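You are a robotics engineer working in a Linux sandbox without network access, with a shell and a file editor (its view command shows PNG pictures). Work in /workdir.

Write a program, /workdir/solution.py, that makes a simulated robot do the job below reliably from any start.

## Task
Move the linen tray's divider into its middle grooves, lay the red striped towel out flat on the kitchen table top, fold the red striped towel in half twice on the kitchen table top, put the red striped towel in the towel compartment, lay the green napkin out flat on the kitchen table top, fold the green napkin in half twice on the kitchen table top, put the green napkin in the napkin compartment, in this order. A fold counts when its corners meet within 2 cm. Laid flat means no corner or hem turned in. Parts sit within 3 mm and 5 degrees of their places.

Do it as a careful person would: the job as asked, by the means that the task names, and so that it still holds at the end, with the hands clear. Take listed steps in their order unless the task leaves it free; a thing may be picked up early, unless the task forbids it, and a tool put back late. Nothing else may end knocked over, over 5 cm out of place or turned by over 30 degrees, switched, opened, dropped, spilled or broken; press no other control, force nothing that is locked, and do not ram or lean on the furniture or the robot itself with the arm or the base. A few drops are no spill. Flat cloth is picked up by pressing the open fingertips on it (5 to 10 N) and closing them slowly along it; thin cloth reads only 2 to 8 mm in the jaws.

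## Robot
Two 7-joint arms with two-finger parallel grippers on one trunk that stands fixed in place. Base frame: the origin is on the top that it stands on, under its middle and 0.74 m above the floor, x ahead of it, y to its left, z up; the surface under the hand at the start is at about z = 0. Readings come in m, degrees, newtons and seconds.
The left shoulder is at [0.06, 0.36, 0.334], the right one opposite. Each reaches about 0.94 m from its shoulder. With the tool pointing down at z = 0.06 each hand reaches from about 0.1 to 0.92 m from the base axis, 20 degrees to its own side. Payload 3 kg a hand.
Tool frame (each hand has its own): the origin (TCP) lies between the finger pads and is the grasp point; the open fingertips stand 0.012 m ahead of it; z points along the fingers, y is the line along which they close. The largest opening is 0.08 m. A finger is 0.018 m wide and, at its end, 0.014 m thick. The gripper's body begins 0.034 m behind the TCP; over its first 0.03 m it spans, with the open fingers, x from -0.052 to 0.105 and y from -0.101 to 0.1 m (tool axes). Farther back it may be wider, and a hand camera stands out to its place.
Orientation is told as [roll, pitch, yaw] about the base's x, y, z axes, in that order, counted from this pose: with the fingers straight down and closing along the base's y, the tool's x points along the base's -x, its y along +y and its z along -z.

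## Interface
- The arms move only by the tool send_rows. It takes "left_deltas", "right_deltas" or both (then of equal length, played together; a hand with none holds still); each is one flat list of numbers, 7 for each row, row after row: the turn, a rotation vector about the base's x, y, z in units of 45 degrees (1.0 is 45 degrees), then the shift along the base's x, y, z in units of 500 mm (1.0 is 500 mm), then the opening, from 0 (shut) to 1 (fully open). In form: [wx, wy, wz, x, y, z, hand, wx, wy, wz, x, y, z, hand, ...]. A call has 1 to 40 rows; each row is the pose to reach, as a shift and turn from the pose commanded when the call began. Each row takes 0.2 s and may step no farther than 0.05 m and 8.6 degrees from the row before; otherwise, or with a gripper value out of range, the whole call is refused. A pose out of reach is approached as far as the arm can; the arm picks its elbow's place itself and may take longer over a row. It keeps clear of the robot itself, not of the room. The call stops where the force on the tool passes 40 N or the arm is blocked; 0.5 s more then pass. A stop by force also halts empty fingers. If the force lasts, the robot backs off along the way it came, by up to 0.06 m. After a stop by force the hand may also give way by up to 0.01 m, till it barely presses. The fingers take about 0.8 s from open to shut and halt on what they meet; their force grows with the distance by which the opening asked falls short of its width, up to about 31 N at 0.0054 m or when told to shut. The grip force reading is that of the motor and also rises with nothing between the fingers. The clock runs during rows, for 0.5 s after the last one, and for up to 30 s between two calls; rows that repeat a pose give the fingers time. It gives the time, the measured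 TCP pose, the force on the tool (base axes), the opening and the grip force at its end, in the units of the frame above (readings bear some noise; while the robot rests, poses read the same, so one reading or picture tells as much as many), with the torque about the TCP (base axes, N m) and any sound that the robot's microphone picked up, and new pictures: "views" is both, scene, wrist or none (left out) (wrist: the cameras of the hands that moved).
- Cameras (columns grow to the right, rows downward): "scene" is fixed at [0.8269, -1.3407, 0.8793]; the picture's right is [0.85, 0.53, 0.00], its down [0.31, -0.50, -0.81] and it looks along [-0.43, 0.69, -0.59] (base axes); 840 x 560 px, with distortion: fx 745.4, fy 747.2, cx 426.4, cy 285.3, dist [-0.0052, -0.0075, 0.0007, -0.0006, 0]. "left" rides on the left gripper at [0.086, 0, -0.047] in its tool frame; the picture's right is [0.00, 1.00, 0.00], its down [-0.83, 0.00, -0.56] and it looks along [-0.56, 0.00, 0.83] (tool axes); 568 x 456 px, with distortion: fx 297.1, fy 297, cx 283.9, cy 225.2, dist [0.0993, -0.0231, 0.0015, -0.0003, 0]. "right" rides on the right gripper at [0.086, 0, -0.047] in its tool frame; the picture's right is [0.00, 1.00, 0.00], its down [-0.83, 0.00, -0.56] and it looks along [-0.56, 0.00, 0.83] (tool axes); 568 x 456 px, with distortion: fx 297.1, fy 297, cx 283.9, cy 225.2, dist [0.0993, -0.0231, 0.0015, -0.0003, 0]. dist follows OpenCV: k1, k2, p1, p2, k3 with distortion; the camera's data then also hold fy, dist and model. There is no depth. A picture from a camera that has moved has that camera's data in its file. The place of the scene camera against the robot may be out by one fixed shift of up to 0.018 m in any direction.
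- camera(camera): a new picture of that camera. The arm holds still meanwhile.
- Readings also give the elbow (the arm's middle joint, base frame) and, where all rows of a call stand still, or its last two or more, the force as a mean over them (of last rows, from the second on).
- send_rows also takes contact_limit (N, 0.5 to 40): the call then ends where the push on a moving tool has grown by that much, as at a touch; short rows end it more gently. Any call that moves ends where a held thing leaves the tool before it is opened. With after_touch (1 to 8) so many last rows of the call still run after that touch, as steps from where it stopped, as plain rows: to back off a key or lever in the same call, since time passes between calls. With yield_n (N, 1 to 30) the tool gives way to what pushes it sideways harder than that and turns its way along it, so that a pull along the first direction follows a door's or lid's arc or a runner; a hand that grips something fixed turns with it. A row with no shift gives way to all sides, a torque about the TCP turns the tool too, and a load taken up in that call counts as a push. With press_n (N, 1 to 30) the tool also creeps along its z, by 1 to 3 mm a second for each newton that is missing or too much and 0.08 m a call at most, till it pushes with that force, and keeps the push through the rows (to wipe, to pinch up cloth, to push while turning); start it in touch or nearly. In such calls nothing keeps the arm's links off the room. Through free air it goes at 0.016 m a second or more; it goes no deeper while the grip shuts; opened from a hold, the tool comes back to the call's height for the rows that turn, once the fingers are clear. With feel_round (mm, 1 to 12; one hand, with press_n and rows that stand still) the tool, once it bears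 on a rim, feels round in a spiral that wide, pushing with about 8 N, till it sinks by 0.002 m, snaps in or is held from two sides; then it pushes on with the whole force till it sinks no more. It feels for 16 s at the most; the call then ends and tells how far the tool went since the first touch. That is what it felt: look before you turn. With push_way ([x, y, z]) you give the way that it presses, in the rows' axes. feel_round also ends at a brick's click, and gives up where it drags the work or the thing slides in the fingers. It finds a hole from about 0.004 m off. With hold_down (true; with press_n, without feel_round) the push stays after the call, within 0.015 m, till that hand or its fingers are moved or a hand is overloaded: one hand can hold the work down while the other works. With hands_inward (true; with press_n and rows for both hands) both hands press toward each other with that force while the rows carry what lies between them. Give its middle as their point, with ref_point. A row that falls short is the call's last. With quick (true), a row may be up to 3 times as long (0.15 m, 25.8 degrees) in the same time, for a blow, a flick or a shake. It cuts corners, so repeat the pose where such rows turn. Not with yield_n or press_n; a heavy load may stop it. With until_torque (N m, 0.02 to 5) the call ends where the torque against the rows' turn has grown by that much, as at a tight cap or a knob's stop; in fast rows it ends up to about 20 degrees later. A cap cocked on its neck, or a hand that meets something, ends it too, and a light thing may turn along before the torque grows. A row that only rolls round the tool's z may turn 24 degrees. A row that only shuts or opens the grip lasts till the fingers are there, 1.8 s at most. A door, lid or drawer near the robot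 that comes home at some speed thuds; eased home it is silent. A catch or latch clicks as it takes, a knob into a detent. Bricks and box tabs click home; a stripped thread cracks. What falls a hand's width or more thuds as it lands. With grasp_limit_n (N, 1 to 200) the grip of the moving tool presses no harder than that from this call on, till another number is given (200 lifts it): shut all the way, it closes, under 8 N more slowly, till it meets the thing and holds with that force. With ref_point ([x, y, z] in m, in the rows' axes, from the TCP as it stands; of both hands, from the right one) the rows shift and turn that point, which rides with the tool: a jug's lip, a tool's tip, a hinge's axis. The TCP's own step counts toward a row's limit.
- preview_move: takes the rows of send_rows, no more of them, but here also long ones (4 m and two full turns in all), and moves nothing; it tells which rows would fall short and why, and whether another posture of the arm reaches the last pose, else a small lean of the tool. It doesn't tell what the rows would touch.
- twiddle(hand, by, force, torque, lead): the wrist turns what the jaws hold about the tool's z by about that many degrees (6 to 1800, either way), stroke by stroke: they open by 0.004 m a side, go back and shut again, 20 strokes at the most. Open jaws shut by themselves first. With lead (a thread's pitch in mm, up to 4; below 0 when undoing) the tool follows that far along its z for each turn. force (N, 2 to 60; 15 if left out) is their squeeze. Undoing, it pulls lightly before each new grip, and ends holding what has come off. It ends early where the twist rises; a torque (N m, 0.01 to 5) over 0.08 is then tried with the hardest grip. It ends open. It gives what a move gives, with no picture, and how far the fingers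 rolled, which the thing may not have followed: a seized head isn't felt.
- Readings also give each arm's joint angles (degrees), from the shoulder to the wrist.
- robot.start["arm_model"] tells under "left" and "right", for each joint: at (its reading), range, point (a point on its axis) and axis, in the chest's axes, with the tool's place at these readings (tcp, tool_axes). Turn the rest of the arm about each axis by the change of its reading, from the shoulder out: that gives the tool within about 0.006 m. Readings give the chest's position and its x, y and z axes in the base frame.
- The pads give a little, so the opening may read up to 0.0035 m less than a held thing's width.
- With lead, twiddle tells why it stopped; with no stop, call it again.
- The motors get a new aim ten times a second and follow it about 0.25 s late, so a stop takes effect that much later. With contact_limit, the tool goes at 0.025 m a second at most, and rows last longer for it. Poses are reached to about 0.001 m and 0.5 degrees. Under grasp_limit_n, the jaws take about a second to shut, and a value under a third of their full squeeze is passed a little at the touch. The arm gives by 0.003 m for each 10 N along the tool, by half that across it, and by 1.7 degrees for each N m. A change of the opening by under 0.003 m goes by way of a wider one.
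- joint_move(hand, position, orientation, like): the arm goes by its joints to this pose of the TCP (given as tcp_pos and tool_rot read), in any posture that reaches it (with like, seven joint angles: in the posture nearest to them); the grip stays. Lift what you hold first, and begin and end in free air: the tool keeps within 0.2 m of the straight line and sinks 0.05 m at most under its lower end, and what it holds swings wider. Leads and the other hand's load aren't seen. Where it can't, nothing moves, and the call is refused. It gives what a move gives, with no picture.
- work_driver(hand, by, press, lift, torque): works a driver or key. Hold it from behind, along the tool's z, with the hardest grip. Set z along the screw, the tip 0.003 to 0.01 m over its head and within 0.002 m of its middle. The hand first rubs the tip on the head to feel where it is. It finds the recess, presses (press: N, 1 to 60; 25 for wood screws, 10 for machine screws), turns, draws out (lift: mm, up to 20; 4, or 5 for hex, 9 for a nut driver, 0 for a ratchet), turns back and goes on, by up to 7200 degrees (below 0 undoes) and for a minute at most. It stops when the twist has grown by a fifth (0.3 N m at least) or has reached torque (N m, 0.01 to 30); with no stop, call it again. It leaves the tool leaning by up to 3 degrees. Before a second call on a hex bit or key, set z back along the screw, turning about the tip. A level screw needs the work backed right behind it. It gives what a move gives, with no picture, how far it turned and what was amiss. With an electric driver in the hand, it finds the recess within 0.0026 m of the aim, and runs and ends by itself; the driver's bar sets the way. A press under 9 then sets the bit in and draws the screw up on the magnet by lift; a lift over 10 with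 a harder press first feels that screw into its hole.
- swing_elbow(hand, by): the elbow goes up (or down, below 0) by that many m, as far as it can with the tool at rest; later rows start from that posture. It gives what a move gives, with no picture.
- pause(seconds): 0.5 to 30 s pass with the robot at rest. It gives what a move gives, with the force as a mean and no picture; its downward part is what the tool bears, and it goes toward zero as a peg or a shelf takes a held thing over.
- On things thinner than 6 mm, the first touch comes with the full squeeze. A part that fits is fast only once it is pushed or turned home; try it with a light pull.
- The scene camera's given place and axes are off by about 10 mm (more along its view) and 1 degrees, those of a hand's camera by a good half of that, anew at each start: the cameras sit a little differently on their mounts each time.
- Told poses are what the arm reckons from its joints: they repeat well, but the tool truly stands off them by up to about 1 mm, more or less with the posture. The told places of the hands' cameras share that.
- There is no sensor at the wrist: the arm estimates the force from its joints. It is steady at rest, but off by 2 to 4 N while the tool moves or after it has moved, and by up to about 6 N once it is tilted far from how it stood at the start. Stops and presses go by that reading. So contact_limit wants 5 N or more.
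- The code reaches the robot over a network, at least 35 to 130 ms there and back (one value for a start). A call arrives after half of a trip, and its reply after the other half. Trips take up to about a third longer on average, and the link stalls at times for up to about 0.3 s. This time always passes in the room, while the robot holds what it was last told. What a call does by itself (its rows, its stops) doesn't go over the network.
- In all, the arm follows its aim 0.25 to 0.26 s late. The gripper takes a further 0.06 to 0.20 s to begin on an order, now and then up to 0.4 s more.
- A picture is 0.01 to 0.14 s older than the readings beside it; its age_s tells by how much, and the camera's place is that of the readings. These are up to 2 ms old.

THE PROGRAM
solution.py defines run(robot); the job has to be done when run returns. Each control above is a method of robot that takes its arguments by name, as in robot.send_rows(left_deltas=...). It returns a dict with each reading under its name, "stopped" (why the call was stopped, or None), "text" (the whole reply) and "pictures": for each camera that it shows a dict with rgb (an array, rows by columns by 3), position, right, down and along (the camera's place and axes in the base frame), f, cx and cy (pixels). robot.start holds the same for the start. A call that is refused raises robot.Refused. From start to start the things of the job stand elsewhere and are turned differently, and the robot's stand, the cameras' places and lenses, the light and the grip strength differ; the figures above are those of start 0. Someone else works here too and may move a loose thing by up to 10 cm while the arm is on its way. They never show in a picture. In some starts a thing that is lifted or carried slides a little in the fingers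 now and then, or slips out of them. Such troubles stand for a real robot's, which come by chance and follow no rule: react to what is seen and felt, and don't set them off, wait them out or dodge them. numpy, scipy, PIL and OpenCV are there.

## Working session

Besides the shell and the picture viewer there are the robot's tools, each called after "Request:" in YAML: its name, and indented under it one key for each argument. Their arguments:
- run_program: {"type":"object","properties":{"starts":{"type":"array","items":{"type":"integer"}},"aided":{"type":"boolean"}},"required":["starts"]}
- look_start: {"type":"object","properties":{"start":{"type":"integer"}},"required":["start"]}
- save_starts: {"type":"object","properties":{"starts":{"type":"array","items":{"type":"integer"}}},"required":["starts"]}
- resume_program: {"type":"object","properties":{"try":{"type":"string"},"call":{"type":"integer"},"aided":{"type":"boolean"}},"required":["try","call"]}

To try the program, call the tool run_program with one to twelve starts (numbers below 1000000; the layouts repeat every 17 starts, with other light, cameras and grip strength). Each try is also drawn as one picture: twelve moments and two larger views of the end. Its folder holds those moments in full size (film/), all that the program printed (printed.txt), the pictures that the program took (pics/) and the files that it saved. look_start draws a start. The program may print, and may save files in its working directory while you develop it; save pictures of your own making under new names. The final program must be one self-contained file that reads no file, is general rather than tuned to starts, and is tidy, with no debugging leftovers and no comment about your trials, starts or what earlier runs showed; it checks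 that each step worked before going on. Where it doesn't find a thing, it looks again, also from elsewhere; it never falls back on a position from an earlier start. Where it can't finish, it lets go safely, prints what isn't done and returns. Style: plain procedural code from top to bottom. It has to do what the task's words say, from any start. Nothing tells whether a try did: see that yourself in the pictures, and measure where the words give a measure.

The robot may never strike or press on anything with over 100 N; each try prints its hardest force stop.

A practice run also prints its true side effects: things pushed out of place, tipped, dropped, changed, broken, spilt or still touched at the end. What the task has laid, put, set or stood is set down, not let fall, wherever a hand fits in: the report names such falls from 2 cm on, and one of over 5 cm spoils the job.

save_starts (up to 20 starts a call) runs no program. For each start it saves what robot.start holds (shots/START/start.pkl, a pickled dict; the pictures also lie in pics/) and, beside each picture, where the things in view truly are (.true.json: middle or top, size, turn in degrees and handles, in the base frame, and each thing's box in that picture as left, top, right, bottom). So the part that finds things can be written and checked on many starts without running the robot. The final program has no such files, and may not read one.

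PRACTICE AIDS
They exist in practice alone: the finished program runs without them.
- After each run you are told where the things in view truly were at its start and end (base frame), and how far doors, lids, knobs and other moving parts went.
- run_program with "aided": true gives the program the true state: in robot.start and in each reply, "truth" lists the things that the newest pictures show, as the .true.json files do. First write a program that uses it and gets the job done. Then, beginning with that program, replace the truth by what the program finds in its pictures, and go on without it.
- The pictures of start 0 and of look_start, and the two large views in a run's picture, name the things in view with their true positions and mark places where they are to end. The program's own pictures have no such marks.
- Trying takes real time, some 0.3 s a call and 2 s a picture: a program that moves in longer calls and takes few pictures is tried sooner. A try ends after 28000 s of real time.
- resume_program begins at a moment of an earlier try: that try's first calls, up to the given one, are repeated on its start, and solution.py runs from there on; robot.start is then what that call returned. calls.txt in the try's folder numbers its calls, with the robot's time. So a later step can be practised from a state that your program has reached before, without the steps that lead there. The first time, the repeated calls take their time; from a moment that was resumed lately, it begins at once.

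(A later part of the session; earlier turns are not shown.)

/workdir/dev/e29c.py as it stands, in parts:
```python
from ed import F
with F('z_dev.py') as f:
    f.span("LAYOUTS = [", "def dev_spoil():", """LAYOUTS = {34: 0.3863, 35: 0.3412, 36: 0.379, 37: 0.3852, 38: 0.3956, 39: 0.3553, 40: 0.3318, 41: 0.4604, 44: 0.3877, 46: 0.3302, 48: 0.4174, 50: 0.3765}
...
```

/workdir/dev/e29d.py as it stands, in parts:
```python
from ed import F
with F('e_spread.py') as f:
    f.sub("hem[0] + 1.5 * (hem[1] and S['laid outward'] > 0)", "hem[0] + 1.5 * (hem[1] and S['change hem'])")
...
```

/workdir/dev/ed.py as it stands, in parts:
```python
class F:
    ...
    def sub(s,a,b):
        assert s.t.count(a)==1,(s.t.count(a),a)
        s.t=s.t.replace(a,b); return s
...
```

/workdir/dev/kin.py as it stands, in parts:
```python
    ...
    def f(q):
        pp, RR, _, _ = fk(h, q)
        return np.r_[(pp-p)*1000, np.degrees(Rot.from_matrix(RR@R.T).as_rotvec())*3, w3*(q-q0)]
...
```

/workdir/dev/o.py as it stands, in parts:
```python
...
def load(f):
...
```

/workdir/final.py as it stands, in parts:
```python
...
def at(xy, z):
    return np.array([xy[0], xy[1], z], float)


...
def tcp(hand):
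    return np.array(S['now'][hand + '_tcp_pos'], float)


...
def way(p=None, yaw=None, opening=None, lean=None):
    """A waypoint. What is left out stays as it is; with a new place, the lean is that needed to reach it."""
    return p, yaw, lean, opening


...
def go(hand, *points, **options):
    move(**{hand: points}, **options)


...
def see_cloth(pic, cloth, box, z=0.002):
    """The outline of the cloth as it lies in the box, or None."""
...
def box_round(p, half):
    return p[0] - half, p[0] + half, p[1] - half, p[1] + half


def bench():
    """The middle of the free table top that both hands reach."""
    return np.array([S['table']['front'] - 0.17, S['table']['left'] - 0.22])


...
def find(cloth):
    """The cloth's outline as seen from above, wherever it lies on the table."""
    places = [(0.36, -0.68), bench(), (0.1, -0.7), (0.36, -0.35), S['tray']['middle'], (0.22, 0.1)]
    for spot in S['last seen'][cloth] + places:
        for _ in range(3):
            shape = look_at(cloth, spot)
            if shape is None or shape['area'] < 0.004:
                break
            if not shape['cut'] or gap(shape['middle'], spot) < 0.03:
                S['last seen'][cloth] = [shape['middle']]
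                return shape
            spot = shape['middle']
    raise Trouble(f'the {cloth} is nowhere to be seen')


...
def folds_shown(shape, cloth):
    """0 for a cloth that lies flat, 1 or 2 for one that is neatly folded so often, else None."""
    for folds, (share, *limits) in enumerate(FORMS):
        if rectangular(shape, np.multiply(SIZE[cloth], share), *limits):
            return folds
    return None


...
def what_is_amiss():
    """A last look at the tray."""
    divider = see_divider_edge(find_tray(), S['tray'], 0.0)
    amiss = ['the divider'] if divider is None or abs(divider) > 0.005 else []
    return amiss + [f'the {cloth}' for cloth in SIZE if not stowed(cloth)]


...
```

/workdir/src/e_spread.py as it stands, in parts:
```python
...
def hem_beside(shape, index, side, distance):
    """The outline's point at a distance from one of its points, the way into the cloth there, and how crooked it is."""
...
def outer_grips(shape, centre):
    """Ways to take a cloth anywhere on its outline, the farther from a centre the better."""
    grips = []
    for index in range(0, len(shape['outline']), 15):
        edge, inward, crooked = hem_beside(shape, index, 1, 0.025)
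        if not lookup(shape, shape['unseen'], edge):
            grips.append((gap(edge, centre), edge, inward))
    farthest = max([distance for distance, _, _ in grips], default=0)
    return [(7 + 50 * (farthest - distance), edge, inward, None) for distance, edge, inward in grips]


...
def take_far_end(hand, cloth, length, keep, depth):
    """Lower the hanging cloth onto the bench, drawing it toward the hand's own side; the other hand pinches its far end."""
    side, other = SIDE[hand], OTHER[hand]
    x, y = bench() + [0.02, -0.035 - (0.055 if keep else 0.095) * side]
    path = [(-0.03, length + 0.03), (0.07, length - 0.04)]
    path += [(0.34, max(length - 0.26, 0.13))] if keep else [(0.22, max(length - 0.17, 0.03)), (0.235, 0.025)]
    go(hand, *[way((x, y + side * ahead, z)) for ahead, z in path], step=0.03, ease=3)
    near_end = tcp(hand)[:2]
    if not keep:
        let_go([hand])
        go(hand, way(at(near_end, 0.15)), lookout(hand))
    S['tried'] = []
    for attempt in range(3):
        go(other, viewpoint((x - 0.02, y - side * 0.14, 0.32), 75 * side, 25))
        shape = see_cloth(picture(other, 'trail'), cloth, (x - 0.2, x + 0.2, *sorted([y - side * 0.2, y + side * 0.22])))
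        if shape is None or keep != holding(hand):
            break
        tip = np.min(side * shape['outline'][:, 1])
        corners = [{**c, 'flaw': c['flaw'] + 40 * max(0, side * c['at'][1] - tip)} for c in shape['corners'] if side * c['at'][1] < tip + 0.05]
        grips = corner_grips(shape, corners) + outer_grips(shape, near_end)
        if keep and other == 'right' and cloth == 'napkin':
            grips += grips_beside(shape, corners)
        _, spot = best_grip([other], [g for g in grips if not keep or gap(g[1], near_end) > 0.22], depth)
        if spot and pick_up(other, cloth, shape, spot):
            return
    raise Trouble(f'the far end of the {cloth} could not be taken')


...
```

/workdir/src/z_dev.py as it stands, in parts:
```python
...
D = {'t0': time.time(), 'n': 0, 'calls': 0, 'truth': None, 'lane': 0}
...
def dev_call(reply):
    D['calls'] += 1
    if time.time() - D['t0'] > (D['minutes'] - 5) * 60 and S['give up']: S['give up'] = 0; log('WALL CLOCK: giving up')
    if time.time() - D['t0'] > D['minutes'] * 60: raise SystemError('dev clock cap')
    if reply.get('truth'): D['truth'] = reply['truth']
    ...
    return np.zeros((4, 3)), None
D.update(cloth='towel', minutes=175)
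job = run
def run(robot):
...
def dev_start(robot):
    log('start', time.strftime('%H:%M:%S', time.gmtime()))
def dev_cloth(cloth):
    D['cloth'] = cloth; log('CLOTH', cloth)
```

```bash
cd /workdir && head -60 runs/027_start14/log.txt | cut -c1-210; echo ....; head -45 runs/030_start40/log.txt | cut -c1-210; echo ....; grep -h "div grip\|lowered\|SEAT\|!!" runs/011_start9/log.txt runs/011_start11/log.txt | head -24 | cut -c1-190
```

```text
[0s 0.0 c0] lane 14
[5s 3.3 c2] elbow [-37.7, -10.9, 52.2, 127.9, -9.0, 87.6, -30.5] L [0.452, 0.298, 0.313] [0, 34, -45] F[0, 0, 0] w0.0799 g0 q[-38, -10, 52, 127, -9, 88, -30]
[15s 7.3 c6] elbow [-43.8, -6.9, 55.3, 144.4, 22.8, 50.0, 40.0] L [0.471, 0.251, 0.194] [0, 14, 45] F[0, 0, 2] w0.0799 g0 q[-43, -7, 55, 144, 22, 50, 39]
[39s 12.7 c11] mount [0.4846, 0.48, 0.1344] [-0.0091, 0.0006, -0.0033] [161, 239, 104] 0.0579
[41s 12.7 c11] mount [0.2555, -0.6499, -0.4643] [0.0011, 0.0004, -0.0041] [215, 216, 119] 0.0569
[56s 23.4 c13] UNFLIP [-65.1, -39.3, 112.6, 90.8, 14.8, 97.0, -46.0] L [0.35, -0.119, 0.315] [0, 31, -90] F[1, 3, 1] w0.0799 g0 q[67, 20, -4, 90, -11, 96, -25]
[58s 23.4 c14] table {'front': 0.606, 'left': 0.535, 'right': -0.899} {'left': [29.5817, 0.7306], 'right': [30.9166, 0.6893]}
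[65s 26.5 c16] tray 0.6449 -0.2645 [0.3538, -0.0975]
[65s 26.5 c16] divider [-0.115, -0.101] 9.7835
[65s 26.5 c16] groove -0.0014 0.9087
[65s 26.5 c16] groove -0.0015 0.2055
[65s 26.5 c16] divider [-0.113, -0.099] 9.6299
[70s 29.7 c18] divider edge -0.1106 7.2741
[77s 32.8 c20] div grip L [0.242, -0.097, 0.059] [0, 0, -90] F[0, 1, 1] w0.0057 g22 q[69, 21, 0, 138, 0, 20, -21] [0.2, 0.1, -90.3] -90.2645
[90s 38.3 c23]    !! stopped in row 7 (left hand): the force on the tool changed by as much as was asked; the commanded pose now li [] L [0.352, -0.097, 0.105] [0, 0, -90] F[-1, 0, 0] w0.0057 g22 q[59, 20, -1, 
[90s 38.3 c23] lowered 0.1003 L [0.352, -0.097, 0.105] [0, 0, -90] F[-1, 0, 0] w0.0057 g22 q[59, 20, -1, 129, 0, 30, -33]
[90s 38.3 c23] SEAT 0 0 0 no
[109s 44.8 c25]    !! stopped in row 10 (left hand): the force on the tool changed by as much as was asked; the commanded pose now l [] L [0.386, 0.235, 0.053] [0, 0, -90] F[0, 1, 1] w0.0057 g22 q[37, 10, -12, 
[109s 44.8 c25] lowered 0.0343 L [0.386, 0.235, 0.053] [0, 0, -90] F[0, 1, 1] w0.0057 g22 q[37, 10, -12, 163, 15, 7, -80]
[131s 52.9 c29]    !! stopped in row 7 (left hand): the force on the tool changed by as much as was asked; the commanded pose now li [] L [0.353, -0.097, 0.106] [0, 0, -90] F[0, 0, 1] w0.0057 g22 q[61, 20, -4, 
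[131s 52.9 c29] lowered 0.1001 L [0.353, -0.097, 0.106] [0, 0, -90] F[0, 0, 1] w0.0057 g22 q[61, 20, -4, 128, 2, 30, -35]
[131s 52.9 c29] SEAT 0 0 -0.5 no
[147s 59.4 c31]    !! stopped in row 10 (left hand): the force on the tool changed by as much as was asked; the commanded pose now l [] L [0.386, 0.235, 0.053] [0, 0, -90] F[0, 0, 0] w0.0057 g22 q[41, 10, -14, 
[147s 59.4 c31] lowered 0.0341 L [0.386, 0.235, 0.053] [0, 0, -90] F[0, 0, 0] w0.0057 g22 q[41, 10, -14, 162, 20, 7, -84]
[157s 63.4 c34]    !! stopped in row 8 (left hand): the held thing left the tool; the commanded pose is now the measured one [] L [0.373, 0.12, 0.125] [0, 0, -90] F[0, 0, 0] w0.0 g17 q[54, -1, -17, 157, 0, 23, 
[157s 63.4 c34] TROUBLE stopped in row 8 (left hand): the held thing left the tool; the commanded pose is now the measured one
[168s 68.1 c38] tray 0.6646 -0.2832 [0.3531, -0.0976]
[168s 68.1 c38] divider [-0.212, 0.199] 3.838
[173s 68.1 c39] tray 0.6728 -0.252 [0.353, -0.0976]
[173s 68.1 c39] divider [-0.212, 0.199] 3.7851
[178s 68.1 c40] tray 0.6731 -0.2591 [0.3531, -0.0976]
[178s 68.1 c40] divider [-0.212, 0.199] 3.7754
[183s 68.1 c41] tray 0.6694 -0.2644 [0.3531, -0.0976]
[183s 68.1 c41] divider [-0.212, 0.199] 3.6204
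[189s 68.1 c42] tray 0.6707 -0.2712 [0.353, -0.0976]
[189s 68.1 c42] divider [-0.212, 0.199] 3.8613
[189s 68.1 c42] STOPPED Traceback (most recent call last):
  File "solution.py", line 1760, in run
    set_divider()
    ~~~~~~~~~~~^^
  File "solution.py", line 884, in set_divider
    raise Trouble('the divider is not in its middle grooves')
<run_path>.Trouble: the divider is not in its middle grooves

[199s 82.4 c44] elbow [39.7, -25.4, -70.2, 131.6, -27.9, 60.6, -74.5] L [0.46, 0.639, 0.3] [0, 0, -60] F[0, 0, 0] w0.0799 g0 q[8, -10, -41, 132, -9, 55, -88]
[199s 82.4 c44] END ['the divider', 'the towel', 'the napkin']
....
[0s 0.0 c0] lane 40
[24s 12.5 c9] mount [0.4302, 0.123, 0.2291] [0.002, 0.0005, -0.0018] [165, 217, 98] 0.0426
[25s 12.5 c9] mount [-0.2318, -0.0782, 0.0251] [-0.001, 0.0079, 0.0065] [166, 156, 98] 0.08
[31s 17.3 c11] table {'front': 0.608, 'left': 0.536, 'right': -0.899} {'left': [30.9222, 0.6754], 'right': [31.6447, 0.6266]}
[37s 19.5 c13] tray 0.6405 -0.0257 [0.3549, -0.097]
[37s 19.5 c13] divider [-0.113, -0.108] 12.5639
[37s 19.5 c13] groove -0.0002 0.9249
[37s 19.5 c13] groove -0.0004 0.2344
[37s 19.5 c13] divider [-0.113, -0.108] 12.4537
[41s 22.2 c15] divider edge -0.1104 8.9475
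[45s 25.3 c17] div grip L [0.244, -0.098, 0.059] [0, 0, -90] F[0, 0, 0] w0.0058 g34 q[45, 23, 19, 137, -20, 21, -7] [-0.1, -0.2, -90.0] -90.0
[54s 29.7 c20]    !! stopped in row 3 (left hand): the force on the tool changed by as much as was asked; the commanded pose now li [] L [0.355, -0.098, 0.119] [0, 0, -90] F[-4, 1, 0] w0.0052 g34 q[37, 20, 19, 
[54s 29.7 c20] lowered 0.1001 L [0.355, -0.098, 0.119] [0, 0, -90] F[-4, 1, 0] w0.0052 g34 q[37, 20, 19, 128, -11, 33, -24]
[54s 29.7 c20] SEAT 0 0 0 no
[63s 34.8 c22]    !! stopped in row 3 (left hand): the force on the tool changed by as much as was asked; the commanded pose now li [] L [0.388, 0.236, 0.084] [0, 0, -90] F[0, 0, 2] w0.005 g34 q[15, 2, 5, 164, 
[63s 34.8 c22] lowered 0.0341 L [0.388, 0.236, 0.084] [0, 0, -90] F[0, 0, 2] w0.005 g34 q[15, 2, 5, 164, 0, 12, -68]
[76s 42.3 c26]    !! stopped in row 5 (left hand): the force on the tool changed by as much as was asked; the commanded pose now li [] L [0.356, -0.098, 0.142] [0, 0, -89] F[0, 1, 0] w0.005 g34 q[35, 17, 21, 12
[76s 42.3 c26] lowered 0.1314 L [0.356, -0.098, 0.142] [0, 0, -89] F[0, 1, 0] w0.005 g34 q[35, 17, 21, 128, -11, 36, -24]
[76s 42.3 c26] SEAT 1 0 0 no
[87s 48.9 c28]    !! stopped in row 10 (left hand): the force on the tool changed by as much as was asked; the commanded pose now l [] L [0.389, 0.236, 0.087] [0, 0, -89] F[0, 0, 1] w0.005 g34 q[15, 1, 4, 164, 
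[87s 48.9 c28] lowered 0.0654 L [0.389, 0.236, 0.087] [0, 0, -89] F[0, 0, 1] w0.005 g34 q[15, 1, 4, 164, -1, 13, -68]
[101s 56.9 c32] lowered 0.1338 L [0.354, -0.098, 0.134] [0, 0, -90] F[0, 0, 0] w0.005 g34 q[35, 18, 21, 128, -11, 35, -24]
[106s 59.1 c33] lowered 0.0918 L [0.352, -0.098, 0.093] [0, 0, -90] F[-3, 0, 6] w0.005 g34 q[37, 23, 19, 128, -14, 30, -22]
[106s 59.1 c33] SEAT -1 0 0 yes
[115s 63.2 c37] tray 0.5309 0.0503 [0.4632, -0.0963]
[115s 63.2 c37] divider [0.19, 0.211] 35.6038
[115s 63.2 c37] groove -0.0008 0.6961
[115s 63.2 c37] groove 0.0012 0.4244
[115s 63.2 c37] divider [0.19, 0.211] 35.6023
[122s 66.9 c39] divider edge 0.215 1.0113
[122s 66.9 c39] TROUBLE the divider is not where it was seen
[127s 69.5 c42] tray 0.5982 -0.2346 [0.4619, -0.0974]
[127s 69.5 c42] divider [-0.114, -0.108] 13.4196
[127s 69.5 c42] groove -0.0004 0.6602
[127s 69.5 c42] groove -0.0005 0.273
[127s 69.5 c42] divider [-0.114, -0.108] 13.5219
[132s 72.2 c44] divider edge -0.11 8.4959
[137s 75.2 c46] div grip L [0.351, -0.098, 0.059] [0, 0, -90] F[0, 0, 0] w0.0058 g34 q[37, 28, 17, 127, -18, 26, -19] [-0.2, -0.2, -90.1] -90.0
[149s 80.7 c49] lowered 0.1002 L [0.461, -0.099, 0.1] [0, 0, -90] F[0, 0, 0] w0.0058 g34 q[30, 31, 18, 113, -15, 37, -31]
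[154s 82.9 c50] lowered 0.0582 L [0.461, -0.098, 0.059] [0, 0, -90] F[0, 0, 1] w0.0058 g34 q[32, 35, 16, 113, -17, 33, -29]
[154s 82.9 c50] SEAT 0 0 0 yes
[163s 86.7 c54] tray 0.643 -0.1778 [0.4618, -0.097]
[163s 86.7 c54] divider [-0.001, 0.002] 11.3056
[163s 86.7 c54] label -1 153 25 0.0498 0.808
[163s 86.7 c54] label 1 154 27 0.808 0.1129
....
[57s 23.4 c18] div grip L [0.242, -0.097, 0.06] [0, 0, -89] F[0, 0, -1] w0.0058 g23 q[50, 22, 15, 137, -16, 21, -10] [-0.1, -0.3, -89.9] -89.8059
[62s 25.3 c19]    !! stopped in row 7 (left hand): the held thing left the tool; the commanded pose is now the measured one [] L [0.29, -0.096, 0.114] [0, 0, -89] F[0, 0, 0] w0.0 g17 q[43, 1
[67s 28.1 c21] lowered 0.06 L [0.289, -0.097, 0.06] [0, 0, -90] F[1, 0, 0] w0.0 g18 q[46, 24, 15, 133, -16, 23, -15]
[63s 24.7 c18] div grip L [0.243, -0.098, 0.06] [0, 0, -89] F[0, -2, 2] w0.0054 g40 q[53, 22, 12, 137, -14, 21, -11] [0.2, 0.1, -89.9] -89.7567
[67s 26.6 c19]    !! stopped in row 7 (left hand): the held thing left the tool; the commanded pose is now the measured one [] L [0.291, -0.097, 0.114] [0, 0, -89] F[0, -1, -1] w0.0 g29 q[46
[73s 29.4 c21] lowered 0.06 L [0.29, -0.097, 0.06] [0, 0, -89] F[0, 0, 0] w0.0 g28 q[48, 24, 13, 133, -13, 23, -16]
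```

```bash
cd /workdir/dev && PYTHONPATH=. python3 - <<'E'
from ed import F
import time, calendar
end = calendar.timegm(time.strptime('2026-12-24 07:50:00', '%Y-%m-%d %H:%M:%S'))
print(time.time(), end, (end - time.time()) / 60)
with F('z_dev.py') as f:
    f.sub("D.update(cloth='towel', minutes=175)\n", f"D.update(cloth='towel', minutes=({end} - D['t0']) / 60 if -3600 < {end} - D['t0'] < 11400 else 181)\n")
    f.sub("time.gmtime()))", "time.gmtime()), D['minutes'])")
with F('e_spread.py') as f:
    f.sub("edge, inward, crooked = hem_beside(shape, index, 1, 0.025)", "edge, inward, _ = hem_beside(shape, index, 1, 0.025)")
    f.sub("""    for attempt in range(3):
        go(other, viewpoint""", """    for _ in range(3):
        go(other, viewpoint""")
    f.sub("""    for attempt in range(3):
        go('right', way(at(tcp('right'), 0.15))""", """    for _ in range(3):
        go('right', way(at(tcp('right'), 0.15))""")
E
cd /workdir && python3 build_final.py && ./build.sh && cp -r src tmp/src_v18 && cp solution.py tmp/solution_031.py && cp final.py tmp/final_031.py && tail -32 solution.py && cd dev && python3 mock.py && cat > t4.py <<'E'
from o import *
import o
# the logging calls with no truth at hand, and the last look
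d=load('/workdir/runs/030_start37/s091_left_tray.pkl'); D['truth']=None; D['quiet']=False
os.chdir('/workdir/tmp'); o.find_tray=lambda:d['pic']
print(what_is_amiss())
d=load(sorted(glob.glob('/workdir/runs/030_start37/s*_left_find.pkl'))[-1]); D['truth']=None
sh=see_cloth(d['pic'],'towel',box_round(bench(),0.33)); print(folds_shown(sh,'towel'))
dev_call({}); dev_start(None); dev_cloth('towel'); print(open('log.txt').read()[-900:]); os.remove('log.txt')
E
python3 t4.py
```

```text
1798087462.76307 1798098600 185.62061549425124
unused globals set()
unused in best_grip {'flaw'}
1805 lines; longest 163 ; over 140: 10
1900 solution.py
        if isinstance(x, dict): return {k: plain(y) for k, y in x.items()}
        return x
    t = ' '.join(str(plain(x)) for x in a)
    if D.get('quiet'): return
    with open('log.txt', 'a') as f: f.write(f"[{time.time()-D['t0']:.0f}s {S['now']['clock']:.1f} c{D['calls']}] {t}\n")
def st(h):
    L = S['now']
    return f"{h[0].upper()} {np.round(L[h+'_tcp_pos'],3).tolist()} {[int(x) for x in L[h+'_tool_rot']]} F{[int(x) for x in L[h+'_contact_force']]} w{L[h+'_gripper_width']} g{L[h+'_grasp_force']:.0f} q{[int(x) for x in L[h+'_joint angles']]}"
def dev_call(reply):
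    D['calls'] += 1
    if time.time() - D['t0'] > (D['minutes'] - 5) * 60 and S['give up']: S['give up'] = 0; log('WALL CLOCK: giving up')
    if time.time() - D['t0'] > D['minutes'] * 60: raise SystemError('dev clock cap')
    if reply.get('truth'): D['truth'] = reply['truth']
def dev_save(pic, tag):
    D['n'] += 1
    png = cv2.imencode('.png', pic['rgb'][:, :, ::-1])[1]
    keep = {k: v for k, v in S.items() if k not in ('robot', 'now')}
    pickle.dump({'pic': {**pic, 'rgb': None}, 'png': png, 'truth': D['truth'], 'S': keep, 'calls': D['calls'],
                 'now': {k: v for k, v in S['now'].items() if k not in ('arm_model', 'truth')}}, open(f"s{D['n']:03d}_{pic['hand']}_{tag}.pkl", 'wb'))
def truth(cloth):
    for t in D['truth'] or []:
        if cloth in t['name'] and 'own_corners' in t: return np.array(t['own_corners']), t['lies_open']
    return np.zeros((4, 3)), None
D.update(cloth='towel', minutes=(1798098600 - D['t0']) / 60 if -3600 < 1798098600 - D['t0'] < 11400 else 181)
job = run
def run(robot):
    try: job(robot)
    except SystemError: print('Cut off by the wall clock.')
def dev_start(robot):
    log('start', time.strftime('%H:%M:%S', time.gmtime()), D['minutes'])
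def dev_cloth(cloth):
    D['cloth'] = cloth; log('CLOTH', cloth)
10:167 smooth calls 8.0
3:536 smooth calls 8.0
9:209 0 calls 19.0
5:520 1 calls 30.0
5:562 2 calls 24.0
0:321 1 calls 30.0
0:370 2 calls 24.0
[]
None
[0s 789.1 c0] divider edge -0.0004 6.7219
[0s 789.1 c0] STOWED [[[0.0, 0.0, 0.0], [0.0, 0.0, 0.0], [0.0, 0.0, 0.0], [0.0, 0.0, 0.0]], None] {'quad': [[0.3808, -0.207], [0.5316, -0.2056], [0.5311, 0.0098], [0.3835, 0.0103]], 'missing': [0.003, 0.0019, 0.0016, 0.0019], 'stray': 0.0036}
[0s 789.1 c0] STOWED [[[0.0, 0.0, 0.0], [0.0, 0.0, 0.0], [0.0, 0.0, 0.0], [0.0, 0.0, 0.0]], None] {'quad': [[0.1599, -0.1374], [0.3228, -0.158], [0.343, 0.004], [0.1771, 0.0235]], 'missing': [0.0003, 0.0032, 0.0025, 0.0012], 'stray': 0.002}
[0s 853.5 c0] RECT {'quad': [[0.4223, 0.1321], [0.5312, 0.1978], [0.4396, 0.389], [0.3588, 0.2863]], 'missing': [0.0202, 0.0236, 0.0217, 0.0224], 'stray': 0.0191} 0.0213
[0s 853.5 c1] start 04:44:24 185.5892
[0s 853.5 c1] CLOTH towel
```

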